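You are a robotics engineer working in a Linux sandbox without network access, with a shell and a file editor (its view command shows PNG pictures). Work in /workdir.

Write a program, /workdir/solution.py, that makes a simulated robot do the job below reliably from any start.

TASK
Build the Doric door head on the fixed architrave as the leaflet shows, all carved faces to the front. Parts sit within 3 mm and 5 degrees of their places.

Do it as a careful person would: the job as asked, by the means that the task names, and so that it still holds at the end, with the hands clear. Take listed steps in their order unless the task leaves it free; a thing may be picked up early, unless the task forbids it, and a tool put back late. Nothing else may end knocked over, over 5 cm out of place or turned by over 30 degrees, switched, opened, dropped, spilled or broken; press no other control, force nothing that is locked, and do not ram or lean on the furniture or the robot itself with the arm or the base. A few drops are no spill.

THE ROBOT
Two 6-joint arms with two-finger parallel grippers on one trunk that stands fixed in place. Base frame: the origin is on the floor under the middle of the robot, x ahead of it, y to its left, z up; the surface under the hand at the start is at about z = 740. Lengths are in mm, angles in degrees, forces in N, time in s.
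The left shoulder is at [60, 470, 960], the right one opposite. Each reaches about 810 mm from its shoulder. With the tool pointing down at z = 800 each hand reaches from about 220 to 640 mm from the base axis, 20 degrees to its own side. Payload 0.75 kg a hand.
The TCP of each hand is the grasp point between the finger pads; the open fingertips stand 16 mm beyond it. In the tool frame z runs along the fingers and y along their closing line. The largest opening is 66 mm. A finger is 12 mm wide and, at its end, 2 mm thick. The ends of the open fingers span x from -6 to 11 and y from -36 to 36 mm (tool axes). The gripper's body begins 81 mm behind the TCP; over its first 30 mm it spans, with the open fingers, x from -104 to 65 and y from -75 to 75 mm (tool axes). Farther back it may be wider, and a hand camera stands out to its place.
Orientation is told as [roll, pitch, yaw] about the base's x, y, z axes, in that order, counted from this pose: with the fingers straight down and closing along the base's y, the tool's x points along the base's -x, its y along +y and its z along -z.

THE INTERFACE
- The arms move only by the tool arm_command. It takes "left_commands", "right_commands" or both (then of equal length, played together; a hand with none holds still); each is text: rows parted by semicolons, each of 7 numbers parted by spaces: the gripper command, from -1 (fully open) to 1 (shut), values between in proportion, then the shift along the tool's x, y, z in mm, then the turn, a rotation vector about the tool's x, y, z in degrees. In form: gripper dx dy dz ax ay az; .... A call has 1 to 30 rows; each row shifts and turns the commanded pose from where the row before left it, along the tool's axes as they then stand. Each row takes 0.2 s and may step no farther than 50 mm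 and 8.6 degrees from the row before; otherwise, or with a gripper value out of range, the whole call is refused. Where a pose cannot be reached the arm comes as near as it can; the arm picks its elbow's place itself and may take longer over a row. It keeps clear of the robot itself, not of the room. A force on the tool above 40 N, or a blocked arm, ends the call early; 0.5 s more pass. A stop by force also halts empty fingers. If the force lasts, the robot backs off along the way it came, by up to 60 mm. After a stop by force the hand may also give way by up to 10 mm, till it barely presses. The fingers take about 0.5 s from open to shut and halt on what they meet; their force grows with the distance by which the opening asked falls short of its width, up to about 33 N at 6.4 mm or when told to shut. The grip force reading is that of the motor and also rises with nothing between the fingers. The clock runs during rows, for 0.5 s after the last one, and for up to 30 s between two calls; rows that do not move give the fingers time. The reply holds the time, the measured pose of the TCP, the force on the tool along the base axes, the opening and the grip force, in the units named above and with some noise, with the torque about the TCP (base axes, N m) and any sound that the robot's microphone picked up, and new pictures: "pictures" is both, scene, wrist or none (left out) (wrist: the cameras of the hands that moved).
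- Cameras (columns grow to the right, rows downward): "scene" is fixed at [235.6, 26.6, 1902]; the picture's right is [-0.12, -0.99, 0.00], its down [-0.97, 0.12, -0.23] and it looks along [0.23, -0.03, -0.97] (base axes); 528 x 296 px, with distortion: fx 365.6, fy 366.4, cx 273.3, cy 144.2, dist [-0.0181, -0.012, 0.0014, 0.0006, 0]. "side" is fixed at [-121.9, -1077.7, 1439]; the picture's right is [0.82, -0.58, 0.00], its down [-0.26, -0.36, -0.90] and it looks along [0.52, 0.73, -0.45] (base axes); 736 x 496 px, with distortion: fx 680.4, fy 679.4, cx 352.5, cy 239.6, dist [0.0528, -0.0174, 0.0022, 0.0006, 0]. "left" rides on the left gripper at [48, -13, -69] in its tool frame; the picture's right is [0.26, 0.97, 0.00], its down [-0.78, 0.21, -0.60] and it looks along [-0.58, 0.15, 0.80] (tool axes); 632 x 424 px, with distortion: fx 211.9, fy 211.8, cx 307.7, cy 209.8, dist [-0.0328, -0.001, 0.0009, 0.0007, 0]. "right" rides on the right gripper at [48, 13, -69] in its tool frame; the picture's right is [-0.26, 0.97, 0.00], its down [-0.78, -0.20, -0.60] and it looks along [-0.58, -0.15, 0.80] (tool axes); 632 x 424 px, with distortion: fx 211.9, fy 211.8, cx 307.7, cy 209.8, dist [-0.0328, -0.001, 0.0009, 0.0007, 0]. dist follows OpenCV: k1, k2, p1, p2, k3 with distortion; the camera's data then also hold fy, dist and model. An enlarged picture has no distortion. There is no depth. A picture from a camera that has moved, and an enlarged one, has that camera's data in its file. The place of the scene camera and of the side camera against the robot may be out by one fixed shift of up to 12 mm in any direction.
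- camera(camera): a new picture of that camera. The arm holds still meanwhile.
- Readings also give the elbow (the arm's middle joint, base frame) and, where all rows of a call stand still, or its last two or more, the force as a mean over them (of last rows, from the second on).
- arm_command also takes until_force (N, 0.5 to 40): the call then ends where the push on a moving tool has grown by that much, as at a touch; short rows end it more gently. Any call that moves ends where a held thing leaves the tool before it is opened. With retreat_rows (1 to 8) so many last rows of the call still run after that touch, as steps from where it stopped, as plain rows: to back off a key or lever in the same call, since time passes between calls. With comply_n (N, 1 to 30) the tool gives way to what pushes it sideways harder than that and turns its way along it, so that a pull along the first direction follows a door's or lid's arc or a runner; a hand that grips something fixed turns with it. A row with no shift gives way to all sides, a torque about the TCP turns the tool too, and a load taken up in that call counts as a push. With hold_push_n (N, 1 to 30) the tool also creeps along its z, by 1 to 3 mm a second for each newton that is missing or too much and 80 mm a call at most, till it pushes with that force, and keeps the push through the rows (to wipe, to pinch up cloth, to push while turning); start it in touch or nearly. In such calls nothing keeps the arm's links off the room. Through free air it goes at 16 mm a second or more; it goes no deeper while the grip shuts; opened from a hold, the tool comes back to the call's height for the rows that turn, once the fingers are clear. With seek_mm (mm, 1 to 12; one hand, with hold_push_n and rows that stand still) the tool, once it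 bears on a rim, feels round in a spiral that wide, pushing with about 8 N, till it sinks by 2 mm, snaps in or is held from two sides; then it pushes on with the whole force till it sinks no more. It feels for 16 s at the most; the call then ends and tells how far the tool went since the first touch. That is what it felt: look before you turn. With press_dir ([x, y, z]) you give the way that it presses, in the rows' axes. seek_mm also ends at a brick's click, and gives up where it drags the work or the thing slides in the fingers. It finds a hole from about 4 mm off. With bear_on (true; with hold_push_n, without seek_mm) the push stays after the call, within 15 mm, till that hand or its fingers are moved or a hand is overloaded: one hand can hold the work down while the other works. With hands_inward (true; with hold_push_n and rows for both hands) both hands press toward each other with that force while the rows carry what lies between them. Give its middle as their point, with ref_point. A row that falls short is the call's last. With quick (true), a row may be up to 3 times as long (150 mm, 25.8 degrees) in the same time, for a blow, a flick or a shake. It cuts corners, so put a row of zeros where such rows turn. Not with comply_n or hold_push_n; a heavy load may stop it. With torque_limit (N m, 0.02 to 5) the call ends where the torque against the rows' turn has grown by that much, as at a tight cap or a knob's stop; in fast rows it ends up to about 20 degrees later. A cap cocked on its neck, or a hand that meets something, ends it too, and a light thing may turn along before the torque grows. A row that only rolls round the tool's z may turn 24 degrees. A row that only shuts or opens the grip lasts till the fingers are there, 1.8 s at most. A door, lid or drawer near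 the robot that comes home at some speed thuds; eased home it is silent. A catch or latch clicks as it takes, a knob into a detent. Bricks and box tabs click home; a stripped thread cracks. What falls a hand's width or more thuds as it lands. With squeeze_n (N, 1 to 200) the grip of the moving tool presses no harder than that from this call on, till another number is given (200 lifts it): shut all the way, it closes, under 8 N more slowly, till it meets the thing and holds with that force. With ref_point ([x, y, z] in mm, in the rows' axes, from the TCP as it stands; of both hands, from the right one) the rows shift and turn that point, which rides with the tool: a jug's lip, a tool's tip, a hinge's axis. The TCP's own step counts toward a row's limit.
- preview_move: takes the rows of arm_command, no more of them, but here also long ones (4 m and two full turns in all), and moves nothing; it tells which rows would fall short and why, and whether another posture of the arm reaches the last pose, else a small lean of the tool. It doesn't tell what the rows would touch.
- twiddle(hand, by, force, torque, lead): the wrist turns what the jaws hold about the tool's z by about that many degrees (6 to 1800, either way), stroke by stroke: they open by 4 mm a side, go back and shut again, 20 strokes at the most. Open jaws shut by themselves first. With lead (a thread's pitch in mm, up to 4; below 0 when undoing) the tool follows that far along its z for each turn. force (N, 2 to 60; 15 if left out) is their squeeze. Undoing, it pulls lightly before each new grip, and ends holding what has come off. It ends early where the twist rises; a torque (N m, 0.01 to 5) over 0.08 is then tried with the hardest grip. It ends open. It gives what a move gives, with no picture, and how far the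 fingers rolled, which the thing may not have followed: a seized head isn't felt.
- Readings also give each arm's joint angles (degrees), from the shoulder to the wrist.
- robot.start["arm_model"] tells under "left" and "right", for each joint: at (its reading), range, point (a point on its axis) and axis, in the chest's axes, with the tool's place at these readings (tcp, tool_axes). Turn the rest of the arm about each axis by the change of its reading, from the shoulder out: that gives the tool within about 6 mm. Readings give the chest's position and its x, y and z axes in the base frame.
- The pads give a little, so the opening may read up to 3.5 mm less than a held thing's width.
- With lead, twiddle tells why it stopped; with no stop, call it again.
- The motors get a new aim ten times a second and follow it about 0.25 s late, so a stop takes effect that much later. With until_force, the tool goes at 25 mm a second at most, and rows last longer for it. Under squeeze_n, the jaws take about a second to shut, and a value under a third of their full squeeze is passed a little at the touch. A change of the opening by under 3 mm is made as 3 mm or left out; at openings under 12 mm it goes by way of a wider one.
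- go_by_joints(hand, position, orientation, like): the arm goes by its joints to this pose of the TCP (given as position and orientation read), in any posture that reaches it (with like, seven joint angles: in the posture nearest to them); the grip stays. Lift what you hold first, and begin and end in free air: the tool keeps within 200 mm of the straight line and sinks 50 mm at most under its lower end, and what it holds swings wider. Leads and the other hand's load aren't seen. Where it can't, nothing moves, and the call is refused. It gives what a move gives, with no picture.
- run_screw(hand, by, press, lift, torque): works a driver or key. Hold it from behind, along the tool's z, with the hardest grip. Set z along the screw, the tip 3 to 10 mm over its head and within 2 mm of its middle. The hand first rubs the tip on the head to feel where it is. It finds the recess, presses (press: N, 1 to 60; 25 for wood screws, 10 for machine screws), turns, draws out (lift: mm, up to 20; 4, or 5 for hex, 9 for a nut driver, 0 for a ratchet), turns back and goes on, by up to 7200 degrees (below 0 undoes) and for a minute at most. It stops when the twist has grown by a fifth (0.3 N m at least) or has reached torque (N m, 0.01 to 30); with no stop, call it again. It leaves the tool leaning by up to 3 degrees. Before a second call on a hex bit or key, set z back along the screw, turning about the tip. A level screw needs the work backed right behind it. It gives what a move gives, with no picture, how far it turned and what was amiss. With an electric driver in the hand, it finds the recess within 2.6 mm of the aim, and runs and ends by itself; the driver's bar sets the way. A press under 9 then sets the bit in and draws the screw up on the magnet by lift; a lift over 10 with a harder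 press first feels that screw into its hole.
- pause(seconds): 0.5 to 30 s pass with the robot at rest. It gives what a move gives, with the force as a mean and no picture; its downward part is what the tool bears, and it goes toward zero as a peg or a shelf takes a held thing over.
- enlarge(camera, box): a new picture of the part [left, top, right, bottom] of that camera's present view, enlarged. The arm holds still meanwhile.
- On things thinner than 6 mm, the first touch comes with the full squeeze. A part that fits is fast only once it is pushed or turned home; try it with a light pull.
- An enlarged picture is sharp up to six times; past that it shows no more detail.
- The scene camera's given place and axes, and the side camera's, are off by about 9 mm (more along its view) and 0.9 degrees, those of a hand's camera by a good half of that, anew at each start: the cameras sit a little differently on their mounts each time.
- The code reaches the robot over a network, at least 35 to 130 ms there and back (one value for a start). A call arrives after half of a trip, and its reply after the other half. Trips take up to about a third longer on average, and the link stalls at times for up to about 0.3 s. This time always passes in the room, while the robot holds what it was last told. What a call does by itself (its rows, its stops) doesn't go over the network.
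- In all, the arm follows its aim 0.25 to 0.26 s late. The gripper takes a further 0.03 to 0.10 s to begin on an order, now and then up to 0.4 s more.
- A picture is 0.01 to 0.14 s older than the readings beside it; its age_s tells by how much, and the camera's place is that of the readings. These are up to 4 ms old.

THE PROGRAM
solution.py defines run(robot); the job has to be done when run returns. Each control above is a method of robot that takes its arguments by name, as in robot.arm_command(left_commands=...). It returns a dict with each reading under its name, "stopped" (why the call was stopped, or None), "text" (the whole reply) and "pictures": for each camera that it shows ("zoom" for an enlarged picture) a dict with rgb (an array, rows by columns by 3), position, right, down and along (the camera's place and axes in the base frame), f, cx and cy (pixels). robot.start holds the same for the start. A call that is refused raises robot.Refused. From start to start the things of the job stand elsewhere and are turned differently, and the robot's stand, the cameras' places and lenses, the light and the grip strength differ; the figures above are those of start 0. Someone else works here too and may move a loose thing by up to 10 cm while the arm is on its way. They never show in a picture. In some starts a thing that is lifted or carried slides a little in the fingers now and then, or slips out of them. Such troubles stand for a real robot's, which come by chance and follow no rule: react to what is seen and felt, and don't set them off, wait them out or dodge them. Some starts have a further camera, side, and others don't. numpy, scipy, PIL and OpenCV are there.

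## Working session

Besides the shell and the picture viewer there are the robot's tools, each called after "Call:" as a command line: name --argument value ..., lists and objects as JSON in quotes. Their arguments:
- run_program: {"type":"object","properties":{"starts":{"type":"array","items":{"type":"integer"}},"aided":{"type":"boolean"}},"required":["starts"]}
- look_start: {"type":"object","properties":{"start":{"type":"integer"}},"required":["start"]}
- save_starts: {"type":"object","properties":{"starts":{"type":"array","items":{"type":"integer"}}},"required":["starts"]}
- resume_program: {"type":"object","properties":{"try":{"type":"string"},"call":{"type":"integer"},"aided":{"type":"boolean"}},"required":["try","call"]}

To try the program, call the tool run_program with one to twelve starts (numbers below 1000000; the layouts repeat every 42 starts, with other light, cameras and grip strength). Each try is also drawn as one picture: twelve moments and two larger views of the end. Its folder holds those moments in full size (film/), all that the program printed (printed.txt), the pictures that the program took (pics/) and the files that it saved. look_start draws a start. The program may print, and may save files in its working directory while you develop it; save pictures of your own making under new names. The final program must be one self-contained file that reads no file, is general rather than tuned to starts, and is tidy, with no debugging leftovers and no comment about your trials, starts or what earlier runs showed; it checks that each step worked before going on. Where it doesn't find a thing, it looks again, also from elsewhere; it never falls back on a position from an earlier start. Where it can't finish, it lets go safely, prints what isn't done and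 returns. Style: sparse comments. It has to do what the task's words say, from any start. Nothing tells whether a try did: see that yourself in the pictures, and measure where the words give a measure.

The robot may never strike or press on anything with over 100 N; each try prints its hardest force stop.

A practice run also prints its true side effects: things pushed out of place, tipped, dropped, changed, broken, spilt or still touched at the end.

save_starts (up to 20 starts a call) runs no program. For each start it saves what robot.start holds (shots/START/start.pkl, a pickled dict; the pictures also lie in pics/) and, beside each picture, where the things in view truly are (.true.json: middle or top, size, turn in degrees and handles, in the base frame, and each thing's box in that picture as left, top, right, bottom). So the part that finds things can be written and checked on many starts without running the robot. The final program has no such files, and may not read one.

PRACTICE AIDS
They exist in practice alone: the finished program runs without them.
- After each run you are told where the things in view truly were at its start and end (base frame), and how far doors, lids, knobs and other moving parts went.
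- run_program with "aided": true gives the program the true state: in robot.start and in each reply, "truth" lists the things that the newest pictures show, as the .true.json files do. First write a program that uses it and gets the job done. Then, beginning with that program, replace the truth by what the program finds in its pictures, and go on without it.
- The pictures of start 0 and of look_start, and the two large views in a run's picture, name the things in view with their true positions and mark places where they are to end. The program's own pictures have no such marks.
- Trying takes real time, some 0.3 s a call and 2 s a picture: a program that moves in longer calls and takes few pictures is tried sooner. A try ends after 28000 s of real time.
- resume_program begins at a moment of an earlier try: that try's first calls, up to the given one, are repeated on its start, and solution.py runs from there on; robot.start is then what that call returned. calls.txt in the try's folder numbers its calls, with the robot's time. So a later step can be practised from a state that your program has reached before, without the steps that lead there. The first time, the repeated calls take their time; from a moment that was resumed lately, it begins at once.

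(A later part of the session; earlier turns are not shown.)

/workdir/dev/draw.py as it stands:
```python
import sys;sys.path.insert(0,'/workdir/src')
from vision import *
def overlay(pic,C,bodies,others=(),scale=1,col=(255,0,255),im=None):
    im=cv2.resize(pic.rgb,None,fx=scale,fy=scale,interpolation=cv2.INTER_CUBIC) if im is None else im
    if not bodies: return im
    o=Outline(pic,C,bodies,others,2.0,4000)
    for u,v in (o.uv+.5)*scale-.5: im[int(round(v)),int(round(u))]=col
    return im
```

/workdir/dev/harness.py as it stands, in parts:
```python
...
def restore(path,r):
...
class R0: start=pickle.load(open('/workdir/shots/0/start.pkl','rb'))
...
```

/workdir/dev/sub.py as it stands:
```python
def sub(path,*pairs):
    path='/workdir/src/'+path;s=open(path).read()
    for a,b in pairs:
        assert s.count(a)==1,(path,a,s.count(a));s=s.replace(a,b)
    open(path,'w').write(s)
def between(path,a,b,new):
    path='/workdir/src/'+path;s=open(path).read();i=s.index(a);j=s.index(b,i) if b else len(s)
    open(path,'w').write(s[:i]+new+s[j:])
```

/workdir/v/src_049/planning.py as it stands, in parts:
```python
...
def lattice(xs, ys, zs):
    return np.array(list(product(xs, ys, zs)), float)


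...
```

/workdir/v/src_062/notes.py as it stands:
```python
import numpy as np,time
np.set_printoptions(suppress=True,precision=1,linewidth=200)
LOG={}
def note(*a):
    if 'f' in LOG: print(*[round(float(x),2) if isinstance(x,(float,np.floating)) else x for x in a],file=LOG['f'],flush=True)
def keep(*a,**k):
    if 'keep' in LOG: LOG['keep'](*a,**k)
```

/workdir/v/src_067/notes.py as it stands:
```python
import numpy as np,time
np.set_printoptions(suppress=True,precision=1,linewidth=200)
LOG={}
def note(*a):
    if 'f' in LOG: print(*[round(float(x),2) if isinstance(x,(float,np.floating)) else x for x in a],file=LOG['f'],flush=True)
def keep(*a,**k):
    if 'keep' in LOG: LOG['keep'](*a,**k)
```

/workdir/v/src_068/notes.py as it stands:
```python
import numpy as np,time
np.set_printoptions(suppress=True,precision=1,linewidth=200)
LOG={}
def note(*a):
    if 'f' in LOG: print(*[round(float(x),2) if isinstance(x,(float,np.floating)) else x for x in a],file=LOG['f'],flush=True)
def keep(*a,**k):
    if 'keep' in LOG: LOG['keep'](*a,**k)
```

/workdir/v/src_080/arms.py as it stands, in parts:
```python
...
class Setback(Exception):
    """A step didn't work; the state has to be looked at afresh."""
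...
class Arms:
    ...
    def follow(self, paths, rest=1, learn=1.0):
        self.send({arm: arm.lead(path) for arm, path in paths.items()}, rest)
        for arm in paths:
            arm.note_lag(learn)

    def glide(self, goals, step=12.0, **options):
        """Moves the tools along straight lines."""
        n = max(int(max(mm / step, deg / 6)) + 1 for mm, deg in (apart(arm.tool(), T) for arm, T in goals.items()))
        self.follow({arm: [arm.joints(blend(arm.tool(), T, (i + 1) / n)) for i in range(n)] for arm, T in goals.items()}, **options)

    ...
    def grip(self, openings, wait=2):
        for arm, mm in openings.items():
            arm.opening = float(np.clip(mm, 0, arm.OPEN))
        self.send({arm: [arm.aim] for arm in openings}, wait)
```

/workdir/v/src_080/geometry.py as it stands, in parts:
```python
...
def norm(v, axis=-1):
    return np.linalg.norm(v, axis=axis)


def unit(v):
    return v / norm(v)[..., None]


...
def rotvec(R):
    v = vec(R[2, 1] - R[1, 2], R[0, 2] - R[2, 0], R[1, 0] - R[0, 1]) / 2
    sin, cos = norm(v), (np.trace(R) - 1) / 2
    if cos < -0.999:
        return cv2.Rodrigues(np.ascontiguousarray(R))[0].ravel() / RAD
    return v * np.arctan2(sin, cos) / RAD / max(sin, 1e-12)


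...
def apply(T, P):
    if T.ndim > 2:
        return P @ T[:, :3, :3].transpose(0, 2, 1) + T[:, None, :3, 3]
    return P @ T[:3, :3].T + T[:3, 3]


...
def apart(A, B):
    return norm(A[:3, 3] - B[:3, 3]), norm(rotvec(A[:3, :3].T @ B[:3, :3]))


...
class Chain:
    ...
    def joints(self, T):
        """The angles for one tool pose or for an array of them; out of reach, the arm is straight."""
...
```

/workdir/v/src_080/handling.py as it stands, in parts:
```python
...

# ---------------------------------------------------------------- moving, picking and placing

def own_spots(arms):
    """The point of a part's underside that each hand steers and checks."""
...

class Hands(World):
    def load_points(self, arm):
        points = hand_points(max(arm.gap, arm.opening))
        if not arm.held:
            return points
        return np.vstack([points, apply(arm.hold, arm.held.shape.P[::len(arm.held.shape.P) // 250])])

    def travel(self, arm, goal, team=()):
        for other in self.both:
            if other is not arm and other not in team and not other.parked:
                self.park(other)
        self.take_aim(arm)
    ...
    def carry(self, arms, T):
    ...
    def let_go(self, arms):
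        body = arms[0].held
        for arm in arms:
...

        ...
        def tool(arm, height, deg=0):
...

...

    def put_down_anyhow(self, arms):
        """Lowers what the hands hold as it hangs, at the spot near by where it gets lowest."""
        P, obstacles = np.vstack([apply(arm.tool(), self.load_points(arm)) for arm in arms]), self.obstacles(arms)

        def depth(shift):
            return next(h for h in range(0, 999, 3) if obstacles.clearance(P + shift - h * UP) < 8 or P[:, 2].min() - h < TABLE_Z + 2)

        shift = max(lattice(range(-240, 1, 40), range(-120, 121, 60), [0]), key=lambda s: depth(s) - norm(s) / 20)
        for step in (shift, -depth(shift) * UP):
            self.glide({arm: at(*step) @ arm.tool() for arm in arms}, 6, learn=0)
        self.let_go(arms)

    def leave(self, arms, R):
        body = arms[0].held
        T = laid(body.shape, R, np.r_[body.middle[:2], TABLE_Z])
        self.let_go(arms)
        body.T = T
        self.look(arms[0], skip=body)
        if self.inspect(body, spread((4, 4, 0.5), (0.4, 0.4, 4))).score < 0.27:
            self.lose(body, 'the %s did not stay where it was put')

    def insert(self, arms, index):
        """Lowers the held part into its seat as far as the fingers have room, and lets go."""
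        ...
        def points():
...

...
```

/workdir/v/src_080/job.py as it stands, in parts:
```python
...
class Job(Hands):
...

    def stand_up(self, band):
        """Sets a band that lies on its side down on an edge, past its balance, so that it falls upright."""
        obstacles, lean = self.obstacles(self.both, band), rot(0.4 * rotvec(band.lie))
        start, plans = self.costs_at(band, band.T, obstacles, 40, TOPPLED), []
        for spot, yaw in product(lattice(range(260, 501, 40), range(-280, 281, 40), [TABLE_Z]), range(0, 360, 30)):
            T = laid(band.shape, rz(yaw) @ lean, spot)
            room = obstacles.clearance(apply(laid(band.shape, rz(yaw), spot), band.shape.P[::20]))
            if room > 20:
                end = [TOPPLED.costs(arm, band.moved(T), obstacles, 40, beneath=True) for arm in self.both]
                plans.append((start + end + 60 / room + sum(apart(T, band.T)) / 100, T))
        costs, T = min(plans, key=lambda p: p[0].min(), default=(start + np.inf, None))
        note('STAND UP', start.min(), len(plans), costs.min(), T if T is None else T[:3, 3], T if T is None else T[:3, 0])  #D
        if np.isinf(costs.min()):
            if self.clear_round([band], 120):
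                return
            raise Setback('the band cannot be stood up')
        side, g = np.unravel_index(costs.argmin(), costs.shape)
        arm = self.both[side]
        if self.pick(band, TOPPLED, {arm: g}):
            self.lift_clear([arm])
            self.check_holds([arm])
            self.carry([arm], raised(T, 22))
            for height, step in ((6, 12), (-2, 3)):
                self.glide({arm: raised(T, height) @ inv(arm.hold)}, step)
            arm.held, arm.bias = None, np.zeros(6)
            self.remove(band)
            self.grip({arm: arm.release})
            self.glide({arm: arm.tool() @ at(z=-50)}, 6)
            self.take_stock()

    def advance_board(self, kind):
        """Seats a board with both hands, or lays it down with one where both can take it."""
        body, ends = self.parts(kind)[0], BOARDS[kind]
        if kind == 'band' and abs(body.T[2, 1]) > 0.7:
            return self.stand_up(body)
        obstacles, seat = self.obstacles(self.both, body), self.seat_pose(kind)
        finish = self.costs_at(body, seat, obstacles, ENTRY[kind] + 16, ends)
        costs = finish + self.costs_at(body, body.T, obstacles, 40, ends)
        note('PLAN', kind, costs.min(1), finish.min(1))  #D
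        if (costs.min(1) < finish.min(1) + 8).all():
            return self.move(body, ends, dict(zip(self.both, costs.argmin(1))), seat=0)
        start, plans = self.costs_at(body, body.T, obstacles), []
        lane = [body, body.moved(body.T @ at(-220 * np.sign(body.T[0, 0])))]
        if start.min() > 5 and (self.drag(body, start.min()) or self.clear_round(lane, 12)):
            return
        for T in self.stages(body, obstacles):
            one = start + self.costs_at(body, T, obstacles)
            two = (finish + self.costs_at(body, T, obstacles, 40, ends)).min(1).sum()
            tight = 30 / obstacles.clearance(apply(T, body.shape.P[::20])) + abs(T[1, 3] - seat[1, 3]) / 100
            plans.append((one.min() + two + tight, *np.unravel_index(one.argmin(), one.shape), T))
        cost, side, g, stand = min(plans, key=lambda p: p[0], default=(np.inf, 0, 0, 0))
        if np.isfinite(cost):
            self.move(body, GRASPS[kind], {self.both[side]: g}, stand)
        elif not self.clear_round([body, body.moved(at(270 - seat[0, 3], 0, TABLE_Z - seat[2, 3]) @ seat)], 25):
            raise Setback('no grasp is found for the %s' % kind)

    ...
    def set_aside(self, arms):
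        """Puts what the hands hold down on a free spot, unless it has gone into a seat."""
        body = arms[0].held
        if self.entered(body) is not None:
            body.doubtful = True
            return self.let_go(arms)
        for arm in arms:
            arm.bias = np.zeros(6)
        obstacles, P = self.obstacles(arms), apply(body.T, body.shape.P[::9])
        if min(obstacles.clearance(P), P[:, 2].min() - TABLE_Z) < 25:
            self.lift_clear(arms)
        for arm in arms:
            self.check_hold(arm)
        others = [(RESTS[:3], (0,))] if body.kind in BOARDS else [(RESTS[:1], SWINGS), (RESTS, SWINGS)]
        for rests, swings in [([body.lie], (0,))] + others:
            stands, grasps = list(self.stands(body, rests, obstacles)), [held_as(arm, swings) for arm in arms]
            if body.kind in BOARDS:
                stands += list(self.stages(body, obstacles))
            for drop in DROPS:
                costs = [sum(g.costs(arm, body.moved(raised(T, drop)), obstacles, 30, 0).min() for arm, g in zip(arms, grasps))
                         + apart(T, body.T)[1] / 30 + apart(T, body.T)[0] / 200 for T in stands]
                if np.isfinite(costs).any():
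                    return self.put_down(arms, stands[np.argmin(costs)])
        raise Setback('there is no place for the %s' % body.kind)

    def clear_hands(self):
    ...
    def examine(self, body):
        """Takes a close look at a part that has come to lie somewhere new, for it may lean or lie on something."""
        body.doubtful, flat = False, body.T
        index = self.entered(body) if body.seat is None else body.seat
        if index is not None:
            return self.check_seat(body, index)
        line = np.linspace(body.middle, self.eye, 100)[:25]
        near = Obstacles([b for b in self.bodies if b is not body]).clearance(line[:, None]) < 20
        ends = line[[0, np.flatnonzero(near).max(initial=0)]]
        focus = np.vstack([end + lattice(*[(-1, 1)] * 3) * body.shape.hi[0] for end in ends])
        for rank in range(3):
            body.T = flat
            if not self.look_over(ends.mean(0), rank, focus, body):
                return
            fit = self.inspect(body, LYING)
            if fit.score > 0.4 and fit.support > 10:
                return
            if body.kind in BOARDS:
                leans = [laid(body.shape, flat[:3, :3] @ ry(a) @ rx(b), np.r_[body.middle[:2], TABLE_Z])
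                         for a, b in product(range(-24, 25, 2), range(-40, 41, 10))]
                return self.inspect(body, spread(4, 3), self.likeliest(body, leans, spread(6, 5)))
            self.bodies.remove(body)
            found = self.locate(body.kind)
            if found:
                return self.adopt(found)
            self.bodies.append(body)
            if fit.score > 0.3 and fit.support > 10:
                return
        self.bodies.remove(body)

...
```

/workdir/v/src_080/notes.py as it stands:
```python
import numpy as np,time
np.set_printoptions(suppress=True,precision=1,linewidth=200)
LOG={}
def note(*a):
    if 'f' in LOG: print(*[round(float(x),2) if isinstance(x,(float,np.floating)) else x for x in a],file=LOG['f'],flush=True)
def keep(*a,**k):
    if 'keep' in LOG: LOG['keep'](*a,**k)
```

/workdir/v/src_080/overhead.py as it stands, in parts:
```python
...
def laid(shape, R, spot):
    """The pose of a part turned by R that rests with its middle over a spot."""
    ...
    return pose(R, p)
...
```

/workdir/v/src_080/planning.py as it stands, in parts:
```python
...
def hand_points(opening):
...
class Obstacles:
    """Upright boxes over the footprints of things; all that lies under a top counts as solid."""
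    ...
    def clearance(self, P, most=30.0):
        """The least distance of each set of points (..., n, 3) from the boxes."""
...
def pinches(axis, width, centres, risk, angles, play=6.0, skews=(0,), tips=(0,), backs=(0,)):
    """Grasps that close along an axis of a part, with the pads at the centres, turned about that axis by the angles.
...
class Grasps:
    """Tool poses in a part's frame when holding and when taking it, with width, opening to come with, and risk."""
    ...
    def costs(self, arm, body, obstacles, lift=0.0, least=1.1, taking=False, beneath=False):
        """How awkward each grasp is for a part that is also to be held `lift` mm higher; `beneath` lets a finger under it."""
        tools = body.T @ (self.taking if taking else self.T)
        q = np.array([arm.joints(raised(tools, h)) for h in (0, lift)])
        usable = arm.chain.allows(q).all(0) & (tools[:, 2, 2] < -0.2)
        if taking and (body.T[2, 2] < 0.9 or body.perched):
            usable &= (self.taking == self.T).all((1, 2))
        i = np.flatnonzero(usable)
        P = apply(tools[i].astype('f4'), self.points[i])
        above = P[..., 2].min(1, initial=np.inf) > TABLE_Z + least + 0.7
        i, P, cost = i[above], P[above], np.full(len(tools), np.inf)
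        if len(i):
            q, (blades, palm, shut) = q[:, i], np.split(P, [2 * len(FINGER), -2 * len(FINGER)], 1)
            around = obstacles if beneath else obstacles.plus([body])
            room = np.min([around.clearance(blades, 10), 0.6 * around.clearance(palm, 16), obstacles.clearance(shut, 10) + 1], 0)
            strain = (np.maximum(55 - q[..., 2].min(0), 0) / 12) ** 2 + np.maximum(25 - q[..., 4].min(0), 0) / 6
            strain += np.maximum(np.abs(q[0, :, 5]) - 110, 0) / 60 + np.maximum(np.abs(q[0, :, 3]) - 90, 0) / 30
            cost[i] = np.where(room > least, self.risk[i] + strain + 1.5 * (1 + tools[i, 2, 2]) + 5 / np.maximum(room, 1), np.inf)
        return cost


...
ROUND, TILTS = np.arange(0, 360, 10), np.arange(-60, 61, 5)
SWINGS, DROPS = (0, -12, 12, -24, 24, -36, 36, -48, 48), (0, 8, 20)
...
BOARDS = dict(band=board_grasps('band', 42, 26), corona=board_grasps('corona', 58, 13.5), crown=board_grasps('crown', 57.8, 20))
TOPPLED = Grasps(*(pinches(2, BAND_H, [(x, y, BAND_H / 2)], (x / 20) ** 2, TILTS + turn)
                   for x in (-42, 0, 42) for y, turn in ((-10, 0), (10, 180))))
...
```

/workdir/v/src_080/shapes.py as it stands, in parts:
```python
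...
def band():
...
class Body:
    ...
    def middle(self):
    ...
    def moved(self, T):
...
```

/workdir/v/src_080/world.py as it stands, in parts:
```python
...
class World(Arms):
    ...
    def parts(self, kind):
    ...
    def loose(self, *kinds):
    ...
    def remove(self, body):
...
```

View /workdir/v/m.png

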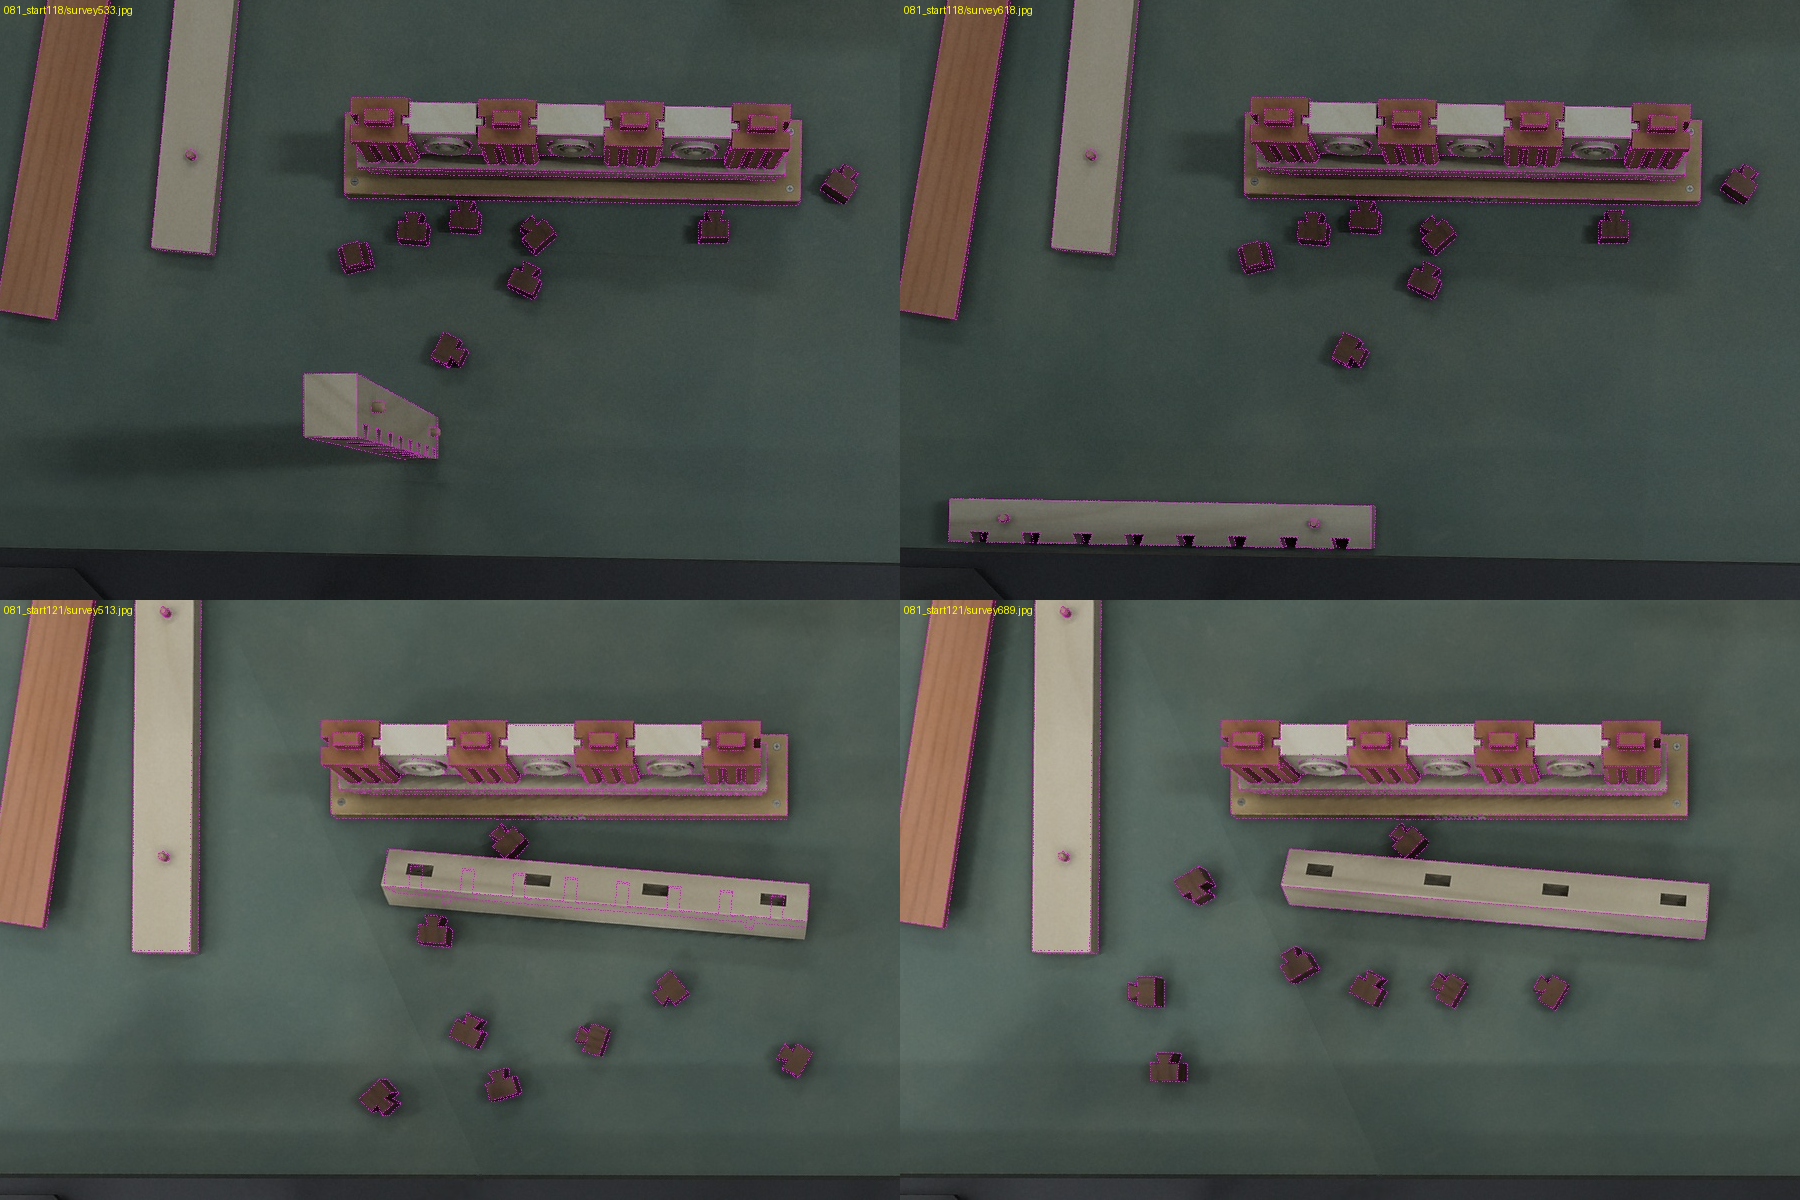

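```bash
cd /workdir; python - <<'E'
import sys;sys.path.insert(0,'dev')
from sub import *
between('planning.py',"TOPPLED = ","\n\n# ------","""TOPPLED = Grasps(*(pinches(axis, width, [(x, y, z)], (x / 20) ** 2, TILTS[4:-4] + turn) for x in (-42, 0, 42)
                   for axis, width, y, z, turn in ((2, BAND_H, -10, 18, 0), (2, BAND_H, 10, 18, 180), (1, 42, 0, 9, 180))))
""")
between('job.py',"    def stand_up(self, band):","        costs, T = min(plans",'''    def roll(self, band):
        """Sets a toppled band down on an edge, past its balance, so that it falls a quarter turn nearer to upright."""
        obstacles = self.obstacles(self.both, band)

        def costs_at(T):
            return np.array([TOPPLED.costs(arm, band.moved(T), obstacles, 40, beneath=True) for arm in self.both])

        start, plans = costs_at(band.T), []
        leans = (rx(-121), rx(121)) if band.lie[2, 2] < -0.5 else [rot(0.4 * rotvec(band.lie))]
        for lean, spot, yaw in product(leans, lattice(range(260, 501, 40), range(-280, 281, 40), [TABLE_Z]), range(0, 360, 30)):
            room = obstacles.clearance(apply(laid(band.shape, rz(yaw), spot), band.shape.P[::20]))
            if room > 20:
                T = laid(band.shape, rz(yaw) @ lean, spot)
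                plans.append((start + costs_at(T) + 60 / room + sum(apart(T, band.T)) / 100, T))
''')
sub('job.py',("""        if kind == 'band' and abs(body.T[2, 1]) > 0.7:
            return self.stand_up(body)
""","""        if kind == 'band' and body.lie[2, 2] < 0.5:
            return self.roll(body)
"""),
("7.0, 24","7.0, 36"),
("""        others = [(RESTS[:3], (0,))] if body.kind in BOARDS else [(RESTS[:1], SWINGS), (RESTS, SWINGS)]
        for rests, swings in [([body.lie], (0,))] + others:
""","""        ways = [(RESTS[:4], (0,))] if body.kind in BOARDS else [([body.lie], (0,)), (RESTS[:1], SWINGS), (RESTS, SWINGS)]
        for rests, swings in ways:
"""),
("""        raise Setback('there is no place for the %s' % body.kind)
""","""        if not trails(arms):
            raise Setback('there is no place for the %s' % body.kind)
        self.put_down_anyhow(arms)
"""),
("""                leans = [laid(body.shape, flat[:3, :3] @ ry(a) @ rx(b), np.r_[body.middle[:2], TABLE_Z])
                         for a, b in product(range(-24, 25, 2), range(-40, 41, 10))]
""","""                turns = [rot(a * np.cross(UP, flat[:3, 0])) @ flat[:3, :3] @ rx(b) for a, b in product(range(-24, 25, 2), range(-40, 41, 10))]
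                turns += [flat[:3, :3] @ rz(a) @ rx(b) for a, b in product((0, 180), range(0, 360, 10)) if body.kind == 'band']
                leans = [laid(body.shape, R, np.r_[body.middle[:2], TABLE_Z]) for R in turns]
"""))
sub('handling.py',("""

class Hands(World):
""",'''

def trails(arms):
    """Whether a board hangs from one hand by its end."""
    return len(arms) == 1 and norm(arms[0].held.middle - arms[0].tool()[:3, 3]) > 110


class Hands(World):
'''))
between('handling.py',"    def put_down_anyhow(self, arms):","    def leave(self, arms, R):",'''    def put_down_anyhow(self, arms):
        """Lowers what the hands hold as it hangs, at the spot near by where it gets lowest; a trailing board turns about its low end."""
        body, obstacles, way = arms[0].held, self.obstacles(arms), -UP
        P = np.vstack([apply(arm.tool(), self.load_points(arm)) for arm in arms])
        if trails(arms):
            slope = unit(arms[0].tool()[:3, 3] - body.middle)
            way, P = way + unit(slope * (1, 1, 0)) * np.tan(np.arcsin(slope[2]) / 2), apply(arms[0].tool(), hand_points(arms[0].gap))

        def depth(shift):
            return next(h for h in range(0, 999, 3) if obstacles.clearance(P + shift + h * way) < 8 or P[:, 2].min() - h < TABLE_Z + 8)

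        shift = max(lattice(range(-240, 1, 40), range(-120, 121, 60), [0]), key=lambda s: depth(s) - norm(s) / 20)
        note('ANYHOW', body.kind, body.middle, way, shift, depth(shift))  #D
        for step in (shift, depth(shift) * way):
            self.glide({arm: at(*step) @ arm.tool() for arm in arms}, 6, learn=0)
        self.let_go(arms)
        self.remove(body)

''')
E
grep -n "SAVED" runs/081_start121/log.txt | tail -22 | head -8;  grep -n -E "SAVED|PICK band|DROPPED" runs/081_start118/log.txt | sed -n 22,60p | cut -c1-200; cat dev/calls.py | head -20
```

```text
657:SAVED 468 t 734.2 real 456.69 cpu 88.74
661:SAVED 470 t 744.6 real 460.67 cpu 89.0
669:SAVED 473 t 747.7 real 462.95 cpu 91.77
723:SAVED 513 t 807.3 real 500.53 cpu 100.51
728:SAVED 515 t 820.7 real 505.5 cpu 102.33
733:SAVED 519 t 832.4 real 511.06 cpu 102.75
738:SAVED 522 t 835.9 real 513.4 cpu 103.18
743:SAVED 526 t 846.9 real 518.88 cpu 103.66
575:SAVED 401 t 675.8 real 404.95 cpu 76.07
577:PICK band [364.   82.3 762.4] [('l', np.int64(14), np.float64(42.0), array([-184.8,    0. ,   26. ]), array([ 0. , -0.4, -0.9])), ('r', np.int64(185), np.float64(42.0), array([184.8,   0. ,  26. ]
593:DROPPED band [408.4  60.8 902.9] 6 24
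600:DROPPED band [374.   75.3 808.8] 9 13
620:SAVED 439 t 724.9 real 436.13 cpu 82.35
624:SAVED 441 t 735.3 real 439.94 cpu 82.63
626:PICK band [373.3  67.8 762.3] [('l', np.int64(6), np.float64(42.0), array([-184.8,    0. ,   26. ]), array([-0. , -0.7, -0.7])), ('r', np.int64(193), np.float64(42.0), array([184.8,   0. ,  26. ])
642:DROPPED band [471.3  27.3 930.4] 9 18
674:SAVED 482 t 790.6 real 475.66 cpu 88.06
679:SAVED 485 t 800.2 real 479.54 cpu 88.51
681:PICK band [393.8 -59.2 762.4] [('l', np.int64(0), np.float64(42.0), array([-184.8,    0. ,   26. ]), array([-0. , -0.9, -0.5])), ('r', np.int64(181), np.float64(42.0), array([184.8,   0. ,  26. ])
697:DROPPED band [457.3 -45.6 918. ] 7 24
746:SAVED 533 t 872.3 real 527.6 cpu 101.75
766:SAVED 553 t 900.8 real 542.23 cpu 104.21
771:SAVED 557 t 913.3 real 547.33 cpu 105.34
773:PICK band [302.8 125.2 945. ] [('r', np.int64(165), np.float64(42.0), array([ 0.,  0., 26.]), array([ 0. ,  0.9, -0.4]))]
793:SAVED 573 t 924.8 real 556.14 cpu 110.03
795:PICK band [302.8 125.2 945. ] [('r', np.int64(162), np.float64(42.0), array([ 0.,  0., 26.]), array([ 0. ,  0.9, -0.5]))]
815:SAVED 587 t 924.8 real 562.09 cpu 114.08
817:PICK band [302.8 125.2 945. ] [('r', np.int64(169), np.float64(42.0), array([ 0.,  0., 26.]), array([ 0. ,  1. , -0.3]))]
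828:DROPPED band [ 218.6  108.6 1068.3] 31 104
848:SAVED 618 t 976.4 real 588.52 cpu 120.11
853:SAVED 620 t 987.5 real 592.55 cpu 121.85
875:SAVED 637 t 1000.1 real 601.94 cpu 127.47
880:SAVED 639 t 1011.3 real 605.77 cpu 129.24
884:SAVED 643 t 1023.9 real 610.57 cpu 130.85
import sys;sys.path.insert(0,'/workdir/dev')
from harness import *
L=load('/workdir/runs/%s/calls.pkl'%sys.argv[1]);a,b,h=int(sys.argv[2]),int(sys.argv[3]),sys.argv[4]
for i in range(a,b+1):
    k,arg,r=L[i]
    if k in('camera','enlarge'): continue
    rows=np.array([[float(x) for x in t.split()] for t in arg.get(h+'_commands','0 0 0 0 0 0 0').split(';')])
    print(i,k[:3],'mm',norm(rows[:,1:4]).round().astype(int)[:10],'p',np.round(r[h+'_position']),'F',np.round(r[h+'_wrist_force']),'q',np.round(r[h+'_joint angles']).astype(int),'gap',r[h+'_finger_gap'],(r['stopped'] or '')[:17])
```

```bash
cd /workdir; python - <<'E'
import sys;sys.path.insert(0,'dev')
from sub import *
sub('handling.py',("""            slope = unit(arms[0].tool()[:3, 3] - body.middle)
            way, P = way + unit(slope * (1, 1, 0)) * np.tan(np.arcsin(slope[2]) / 2), apply(arms[0].tool(), hand_points(arms[0].gap))
""","""            tool = arms[0].tool()
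            slope = unit(tool[:3, 3] - body.middle)
            way = way + unit(slope * (1, 1, 0)) * np.tan(np.arcsin(slope[2]) / 2)
            P = np.vstack([apply(tool, hand_points(arms[0].gap)), P[norm(P - apply(tool, PAD)) < 40]])
"""),("TABLE_Z + 8)","TABLE_Z + 2)"))
E
cat >> dev/harness.py <<'E'
def one_hand_drops(*plan,force=False):
    "practice only: one of two hands lets go at the given (share of the way, side)"
    def before(J):
        todo=list(plan);cls=type(J);carry=cls.carry;follow=cls.follow;S={};cls.PATIENCE=80
        def my_carry(self,arms,T):
            S['on']=arms if len(arms)==2 and todo and T[2,3]>830 else None
            try: return carry(self,arms,T)
            finally: S['on']=None
        def my_follow(self,paths,rest=1,learn=1.0):
            arms=S.get('on')
            if not arms or rest!=2: return follow(self,paths,rest,learn)
            S['on']=None;share,side=todo.pop(0);n=len(paths[arms[0]]);k=max(1,int(share*n));arm=self.both[side]
            follow(self,{a:P[:k] for a,P in paths.items()},0)
            body=arm.held;note('DROPPED',body.kind,body.middle,k,n,arm.name)
            held={a:a.held for a in self.both}
            for a in self.both: a.held=None
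            self.grip({arm:66},3);self.grip({arm:0},1)
            for a in self.both: a.held=held[a]
            raise Setback('test drop')
        cls.carry=my_carry;cls.follow=my_follow
    return before
E
bash dev/drv.sh ",'081_start121/state513.pkl',limit=5,until=lambda J:J.undone()['band']==0"
```

```text
(no output)
```

Call:
resume_program --try "081_start121" --call 513

```text
start 121: the program ran to its end; ended at 939 s after 114 calls; force stops 0; side effects: none; picture: runs/082_start121/film.png
truly, at the start (base frame, mm): grooved triglyph middle [383.0, -263.0, 779.0], turned -80.0 degrees; grooved triglyph middle [463.0, -359.0, 779.0], turned -88.0 degrees; grooved triglyph middle [537.0, -323.0, 779.0], turned -63.0 degrees; grooved triglyph middle [669.0, -376.0, 779.0], turned -63.0 degrees; rosette panel middle [677.0, -250.0, 773.0], turned -83.0 degrees; rosette panel middle [640.0, -471.0, 773.0], turned -107.0 degrees; rosette panel middle [605.0, -361.0, 773.0], turned -89.0 degrees; slotted dentil band middle [661.0, 283.0, 762.0], turned -1.0 degrees; dovetailed dentil middle [318.0, 68.0, 751.0], turned -115.0 degrees; dovetailed dentil middle [491.0, 193.0, 751.0], turned -122.0 degrees; dovetailed dentil middle [428.0, 100.0, 751.0], turned -104.0 degrees; dovetailed dentil middle [505.0, 34.0, 751.0], turned -86.0 degrees; dovetailed dentil middle [437.0, 28.0, 751.0], turned -69.0 degrees; dovetailed dentil middle [490.0, -80.0, 751.0], turned -53.0 degrees; dovetailed dentil middle [467.0, -141.0, 751.0], turned -74.0 degrees; dovetailed dentil middle [494.0, -239.0, 751.0], turned -112.0 degrees
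truly, at the end (base frame, mm): grooved triglyph middle [570.0, -191.0, 837.0], turned -90.0 degrees; grooved triglyph middle [570.0, -77.0, 837.0], turned -90.0 degrees; grooved triglyph middle [570.0, 151.0, 837.0], turned -90.0 degrees; grooved triglyph middle [570.0, 37.0, 837.0], turned -90.0 degrees; rosette panel middle [570.0, 94.0, 831.0], turned -90.0 degrees; rosette panel middle [571.0, -134.0, 831.0], turned -90.0 degrees; rosette panel middle [571.0, -20.0, 831.0], turned -90.0 degrees; slotted dentil band middle [449.0, -60.0, 761.0], turned -95.0 degrees; dovetailed dentil middle [318.0, 68.0, 751.0], turned -115.0 degrees; dovetailed dentil middle [250.0, 154.0, 751.0], turned 133.0 degrees; dovetailed dentil middle [282.0, 266.0, 751.0], turned -90.0 degrees; dovetailed dentil middle [505.0, 32.0, 751.0], turned -44.0 degrees; dovetailed dentil middle [265.0, 36.0, 751.0], turned -73.0 degrees; dovetailed dentil middle [310.0, -53.0, 751.0], turned -18.0 degrees; dovetailed dentil middle [357.0, 291.0, 751.0], turned 0.0 degrees; dovetailed dentil middle [292.0, -251.0, 751.0], turned -31.0 degrees
Setback: the band cannot be stood up
Setback: the band cannot be stood up
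Setback: the band cannot be stood up
Setback: the band cannot be stood up
```

```bash
cd /workdir; cut -c1-170 runs/082_start121/log.txt | grep -E "TOPPLE|found|STAND|SETB|PLAN|DONE|Error|File|PUT|gaps|refit band|PICK|ANYHOW" | head -70
```

```text
  refit band 0.2 677 [-2.8  0.8  0.  -0.  -0.  -0. ]
  refit band 0.75 426 [ -0.7  -3.9  -3.4 147.3 -12.4 102.5]
STAND UP inf 72 inf [ 356.7 -289.6  776.5] [0.5 0.9 0. ]
PICK dentil [408.4 112.3 751.2] [('l', np.int64(25), np.float64(28.0), array([  0., -13.,  15.]), array([ 0., -0., -1.]))]
  gaps [26.9]
PUT dentil [279.1 275.  740. ] [  0.   0. -90.]
STAND UP inf 96 inf [ 356.7 -289.6  776.5] [0.5 0.9 0. ]
PICK dentil [ 348.7 -119.1  751.3] [('l', np.int64(10), np.float64(28.0), array([  0., -13.,  15.]), array([ 0.4, -0.5, -0.8]))]
  gaps [26.9]
PUT dentil [350.  304.1 740. ] [0. 0. 0.]
STAND UP inf 136 inf [ 356.7 -289.6  776.5] [0.5 0.9 0. ]
SETBACK 572 the band cannot be stood up
STAND UP 8.13 136 inf [ 356.7 -289.6  776.5] [0.5 0.9 0. ]
SETBACK 588 the band cannot be stood up
STAND UP 8.13 136 inf [ 356.7 -289.6  776.5] [0.5 0.9 0. ]
SETBACK 601 the band cannot be stood up
STAND UP 8.13 136 inf [ 356.7 -289.6  776.5] [0.5 0.9 0. ]
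SETBACK 614 the band cannot be stood up
STAND UP 8.13 136 inf [ 356.7 -289.6  776.5] [0.5 0.9 0. ]
SETBACK 627 the band cannot be stood up
DONE stopped
```

```bash
cd /workdir; ls runs/082_start121/*.pkl | tail -8; cat > /tmp/su.py <<'E'
import sys;sys.path.insert(0,'/workdir/dev')
from harness import *
class R: start=R0.start;n=0
J=restore('/workdir/runs/082_start121/state627.pkl',R)
band=J.parts('band')[0];obstacles=J.obstacles(J.both,band);none=Obstacles([])
print(band.T,band.middle)
for ob in (obstacles,none):
    c=np.array([TOPPLED.costs(arm,band,ob,40,beneath=True) for arm in J.both]);print(np.isfinite(c).sum(1),c.min(1))
for side in (0,1):
  g=c[side].argmin();tool=band.T@TOPPLED.T[g];print(g,tool,J.both[side].joints(tool),apply(tool,TOPPLED.points[g])[:,2].min(),obstacles.clearance(apply(tool,TOPPLED.points[g])))
for a in (121,122,124,-121,-122,-124):
    T=laid(band.shape,rz(-90)@rx(a),vec(350,100,TABLE_Z));tool=T@TOPPLED.T[g]
    print(a,apply(tool,TOPPLED.points[g])[:,2].min()-TABLE_Z,[np.isfinite(TOPPLED.costs(arm,band.moved(T),none,40,beneath=True)).sum() for arm in J.both])
E
python /tmp/su.py
```

```text
runs/082_start121/state536.pkl
runs/082_start121/state553.pkl
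runs/082_start121/state571.pkl
runs/082_start121/state587.pkl
runs/082_start121/state600.pkl
runs/082_start121/state613.pkl
runs/082_start121/state626.pkl
runs/082_start121/state627.pkl
[[ -0.1  -0.9  -0.4 448.9]
 [ -1.    0.1   0.  -50.7]
 [  0.    0.4  -0.9 778.6]
 [  0.    0.    0.    1. ]] [441.  -50.  757.6]
[0 1] [inf 8.1]
[ 0 35] [inf 0.7]
0 [[ -0.5  -0.4  -0.8 462.6]
 [  0.8   0.   -0.6  -6.1]
 [  0.2  -0.9   0.3 755.6]
 [  0.    0.    0.    1. ]] [-33.1  99.6  11.5 -98.3 113.1   3.3] 646.9885067536628 -39.408295
176 [[ -0.2  -0.9  -0.3 448.4]
 [ -0.9   0.1   0.4 -52.2]
 [ -0.4   0.4  -0.8 777.8]
 [  0.    0.    0.    1. ]] [ 36.8  58.   56.   29.9  69.4 -59.5] 750.069411352934 -3.229539
121 -5.104821624840497 [np.int64(38), np.int64(17)]
122 -3.3208343923910206 [np.int64(41), np.int64(17)]
124 0.24963101956177525 [np.int64(48), np.int64(20)]
-121 -5.104821624840497 [np.int64(86), np.int64(13)]
-122 -3.3208343923910206 [np.int64(97), np.int64(17)]
-124 0.24963101956177525 [np.int64(111), np.int64(23)]
```

```bash
cd /workdir; python - <<'E'
import sys;sys.path.insert(0,'dev')
from sub import *
between('planning.py',"TOPPLED = ","\n\n# ------","""TOPPLED = Grasps(*(pinches(2, BAND_H, [(x, y, 18)], (x / 20) ** 2, TILTS[4:-4] + turn) for x in (-42, 0, 42) for y, turn in ((-10, 0), (10, 180))),
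                 *(pinches(1, 42, [(x, 0, 9)], (x / 20) ** 2, TILTS[4:-4:2] + 180, 9, tips=(-20, 0, 20)) for x in (-30, 0, 30)))
""")
sub('planning.py',("if taking and (body.T[2, 2] < 0.9 or body.perched):","if taking and not beneath and (body.T[2, 2] < 0.9 or body.perched):"))
sub('job.py',("""        def costs_at(T):
            return np.array([TOPPLED.costs(arm, band.moved(T), obstacles, 40, beneath=True) for arm in self.both])

        start, plans = costs_at(band.T), []
        leans = (rx(-121), rx(121))""","""        def costs_at(T, taking=False):
            return np.array([TOPPLED.costs(arm, band.moved(T), obstacles, 40, taking=taking, beneath=True) for arm in self.both])

        start, plans = costs_at(band.T, True), []
        leans = (rx(-123), rx(123))"""))
E
cat > /tmp/su.py <<'E'
import sys;sys.path.insert(0,'/workdir/dev')
from harness import *
class R: start=R0.start;n=0
for st in ('082_start121/state536','082_start121/state627','077_start142/state309'):
    J=restore('/workdir/runs/%s.pkl'%st,R)
    notes.LOG['f']=sys.stdout
    band=J.parts('band')[0]
    def pick(b,G,ch): print('pick',b.kind,[(a.name,(b.T@G.taking[g])[:3,2]) for a,g in ch.items()]);return False
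    J.pick=pick
    t=time.time();J.roll(band);print(time.time()-t)
E
python /tmp/su.py
```

```text
STAND UP 2.29 72 inf [ 356.3 -289.4  777.2] [0.5 0.9 0. ]
pick dentil [('left', array([ 0., -0., -1.]))]
2.545670747756958
STAND UP 2.21 136 inf [ 356.3 -289.4  777.2] [0.5 0.9 0. ]Traceback (most recent call last):
  File "/tmp/su.py", line 10, in <module>
    t=time.time();J.roll(band);print(time.time()-t)
                  ~~~~~~^^^^^^
  File "/workdir/src/job.py", line 189, in roll
    raise Setback('the band cannot be stood up')
arms.Setback: the band cannot be stood up
```

```bash
cd /workdir; cat > /tmp/su2.py <<'E'
import sys;sys.path.insert(0,'/workdir/dev')
from harness import *
class R: start=R0.start;n=0
J=restore('/workdir/runs/082_start121/state627.pkl',R)
band=J.parts('band')[0];obstacles=J.obstacles(J.both,band);none=Obstacles([])
print([(b.kind,b.middle[:2].round()) for b in J.loose(*COUNTS)])
start=np.array([TOPPLED.costs(arm,band,obstacles,40,taking=True,beneath=True) for arm in J.both])
for s,g in np.argwhere(np.isfinite(start)): print(s,g,start[s,g].round(1),TOPPLED.T[g][:3,2].round(2),TOPPLED.T[g][:3,3].round())
for lean, spot, yaw in product((rx(-123), rx(123)), lattice(range(260, 501, 40), range(-280, 281, 40), [TABLE_Z]), range(0, 360, 30)):
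    room = obstacles.clearance(apply(laid(band.shape, rz(yaw), spot), band.shape.P[::20]))
    if room > 20:
        T = laid(band.shape, rz(yaw) @ lean, spot)
        c=np.array([TOPPLED.costs(arm,band.moved(T),obstacles,40,beneath=True) for arm in J.both])
        if np.isfinite(c).any(): print(rotvec(lean)[0].round(),spot[:2],yaw,np.isfinite(c).sum(1),c.min(1).round(1))
E
python /tmp/su2.py | head -70
```

```text
[('corona', array([600., 379.])), ('crown', array([638., 487.])), ('dentil', array([310.,  77.])), ('dentil', array([241., 164.])), ('band', array([441., -50.])), ('dentil', array([256.,  46.])), ('dentil', array([274., 276.])), ('dentil', array([349., 300.])), ('dentil', array([301., -43.])), ('dentil', array([ 282., -242.])), ('dentil', array([497.,  41.]))]
0 242 7.2 [0.3 0.  0.9] [-35.   0.   2.]
0 245 7.4 [0.3 0.  0.9] [-31.   0.   1.]
0 248 5.3 [0.5 0.  0.9] [-36.   0.   3.]
0 251 5.2 [0.5 0.  0.9] [-32.   0.   1.]
0 254 5.5 [0.6 0.  0.8] [-37.   0.   4.]
0 257 5.4 [0.6 0.  0.8] [-34.   0.   2.]
0 302 4.3 [0.5 0.  0.9] [-6.  0.  3.]
0 305 4.5 [0.5 0.  0.9] [-2.  0.  1.]
0 308 3.0 [0.6 0.  0.8] [-7.  0.  4.]
0 311 3.0 [0.6 0.  0.8] [-4.  0.  2.]
1 206 4.8 [-0.6  0.   0.8] [-26.   0.   2.]
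1 209 4.8 [-0.6  0.   0.8] [-23.   0.   4.]
1 212 4.6 [-0.5  0.   0.9] [-28.   0.   1.]
1 215 4.7 [-0.5  0.   0.9] [-24.   0.   3.]
1 218 4.5 [-0.3  0.   0.9] [-29.   0.   1.]
1 221 4.8 [-0.3  0.   0.9] [-25.   0.   2.]
1 224 4.8 [-0.2  0.   1. ] [-31.   0.   1.]
1 227 5.1 [-0.2  0.   1. ] [-27.   0.   1.]
1 260 2.5 [-0.6  0.   0.8] [4. 0. 2.]
1 263 2.5 [-0.6  0.   0.8] [7. 0. 4.]
1 266 2.4 [-0.5  0.   0.9] [2. 0. 1.]
1 269 2.4 [-0.5  0.   0.9] [6. 0. 3.]
1 272 2.3 [-0.3  0.   0.9] [1. 0. 1.]
1 275 2.5 [-0.3  0.   0.9] [5. 0. 2.]
1 278 2.2 [-0.2  0.   1. ] [-1.  0.  1.]
1 281 2.6 [-0.2  0.   1. ] [3. 0. 1.]
1 284 2.9 [-0.  0.  1.] [-2.  0.  1.]
1 287 3.2 [-0.  0.  1.] [2. 0. 1.]
1 314 4.8 [-0.6  0.   0.8] [34.  0.  2.]
1 317 4.8 [-0.6  0.   0.8] [37.  0.  4.]
1 320 4.6 [-0.5  0.   0.9] [32.  0.  1.]
1 323 4.6 [-0.5  0.   0.9] [36.  0.  3.]
1 326 4.5 [-0.3  0.   0.9] [31.  0.  1.]
1 329 4.7 [-0.3  0.   0.9] [35.  0.  2.]
1 332 4.5 [-0.2  0.   1. ] [29.  0.  1.]
1 335 4.8 [-0.2  0.   1. ] [33.  0.  1.]
1 338 4.4 [-0.  0.  1.] [28.  0.  1.]
1 341 4.9 [-0.  0.  1.] [32.  0.  1.]
1 344 5.7 [0.2 0.  1. ] [27.  0.  1.]
1 347 5.9 [0.2 0.  1. ] [31.  0.  1.]
-123.0 [ 340. -280.] 60 [ 0 81] [inf 0.8]
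-123.0 [ 340. -280.] 240 [  0 102] [inf 0.8]
-123.0 [ 380. -280.] 60 [ 0 75] [inf 0.8]
-123.0 [ 380. -280.] 90 [ 0 58] [inf 0.8]
-123.0 [ 380. -280.] 120 [ 0 40] [inf 0.9]
-123.0 [ 380. -280.] 240 [ 0 95] [inf 0.8]
-123.0 [ 380. -280.] 270 [  0 102] [inf 0.8]
-123.0 [ 380. -280.] 300 [  0 102] [inf 0.8]
-123.0 [ 380. -240.] 60 [ 0 79] [inf 0.8]
-123.0 [ 380. -240.] 90 [ 0 55] [inf 0.8]
-123.0 [ 380. -240.] 240 [ 0 95] [inf 0.8]
-123.0 [ 380. -240.] 270 [ 0 98] [inf 0.8]
-123.0 [ 380. -200.] 60 [ 0 81] [inf 0.8]
-123.0 [ 380. -200.] 90 [ 1 49] [6.  0.8]
-123.0 [ 380. -200.] 240 [ 0 89] [inf 0.8]
-123.0 [ 380. -200.] 270 [ 0 91] [inf 0.8]
-123.0 [ 380. -160.] 90 [ 6 46] [1.5 0.8]
-123.0 [ 380. -160.] 270 [ 0 79] [inf 0.8]
-123.0 [ 380. -120.] 90 [13 41] [0.9 0.8]
-123.0 [ 380. -120.] 270 [ 0 63] [inf 0.8]
-123.0 [380. -80.] 90 [17 35] [0.8 0.8]
-123.0 [380. -80.] 270 [ 2 50] [5.7 0.8]
-123.0 [380. -40.] 90 [21 32] [0.8 0.8]
-123.0 [380. -40.] 270 [10 37] [1.3 0.9]
-123.0 [380.   0.] 90 [26 28] [0.8 0.8]
-123.0 [380.   0.] 270 [21 23] [1. 1.]
-123.0 [380.  40.] 90 [30 23] [0.8 0.8]
-123.0 [380.  40.] 270 [35 12] [0.9 1.1]
-123.0 [ 420. -280.] 90 [ 0 47] [inf 0.8]
```

```bash
cd /workdir; cat >> /tmp/su2.py <<'E'
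print('=====')
for a in (-123,123,-126,126):
  T=laid(band.shape,rz(90)@rx(a),vec(380,-120,TABLE_Z))
  for g in (260,266,272,278,284):
    P=apply(T@TOPPLED.T[g],TOPPLED.points[g]);i=P[:,2].argmin()
    print(a,g,(P[i,2]-TABLE_Z).round(1),TOPPLED.points[g][i],TOPPLED.opening[g],TOPPLED.costs(J.both[1],band.moved(T),none,40,beneath=True)[g])
E
python /tmp/su2.py | sed -n '/=====/,$p'
```

```text
=====
-123 260 -10.8 [ 30.  78. -69.] 60.0 inf
-123 266 -4.4 [ 30.  78. -69.] 60.0 inf
-123 272 -0.1 [10. 32. 16.] 60.0 inf
-123 278 0.4 [10. 32. 16.] 60.0 inf
-123 284 1.1 [-4. 32. 16.] 60.0 inf
123 260 -10.8 [ 30. -78. -69.] 60.0 inf
123 266 -4.4 [ 30. -78. -69.] 60.0 inf
123 272 -0.1 [ 10. -32.  16.] 60.0 inf
123 278 0.4 [ 10. -32.  16.] 60.0 inf
123 284 1.1 [ -4. -32.  16.] 60.0 inf
-126 260 -6.2 [ 30.  78. -69.] 60.0 inf
-126 266 0.5 [10. 32. 16.] 60.0 inf
-126 272 0.9 [10. 32. 16.] 60.0 inf
-126 278 1.5 [10. 32. 16.] 60.0 inf
-126 284 2.3 [-4. 32. 16.] 60.0 inf
126 260 -6.2 [ 30. -78. -69.] 60.0 inf
126 266 0.5 [ 10. -32.  16.] 60.0 inf
126 272 0.9 [ 10. -32.  16.] 60.0 inf
126 278 1.5 [ 10. -32.  16.] 60.0 inf
126 284 2.3 [ -4. -32.  16.] 60.0 3.265989224343546
```

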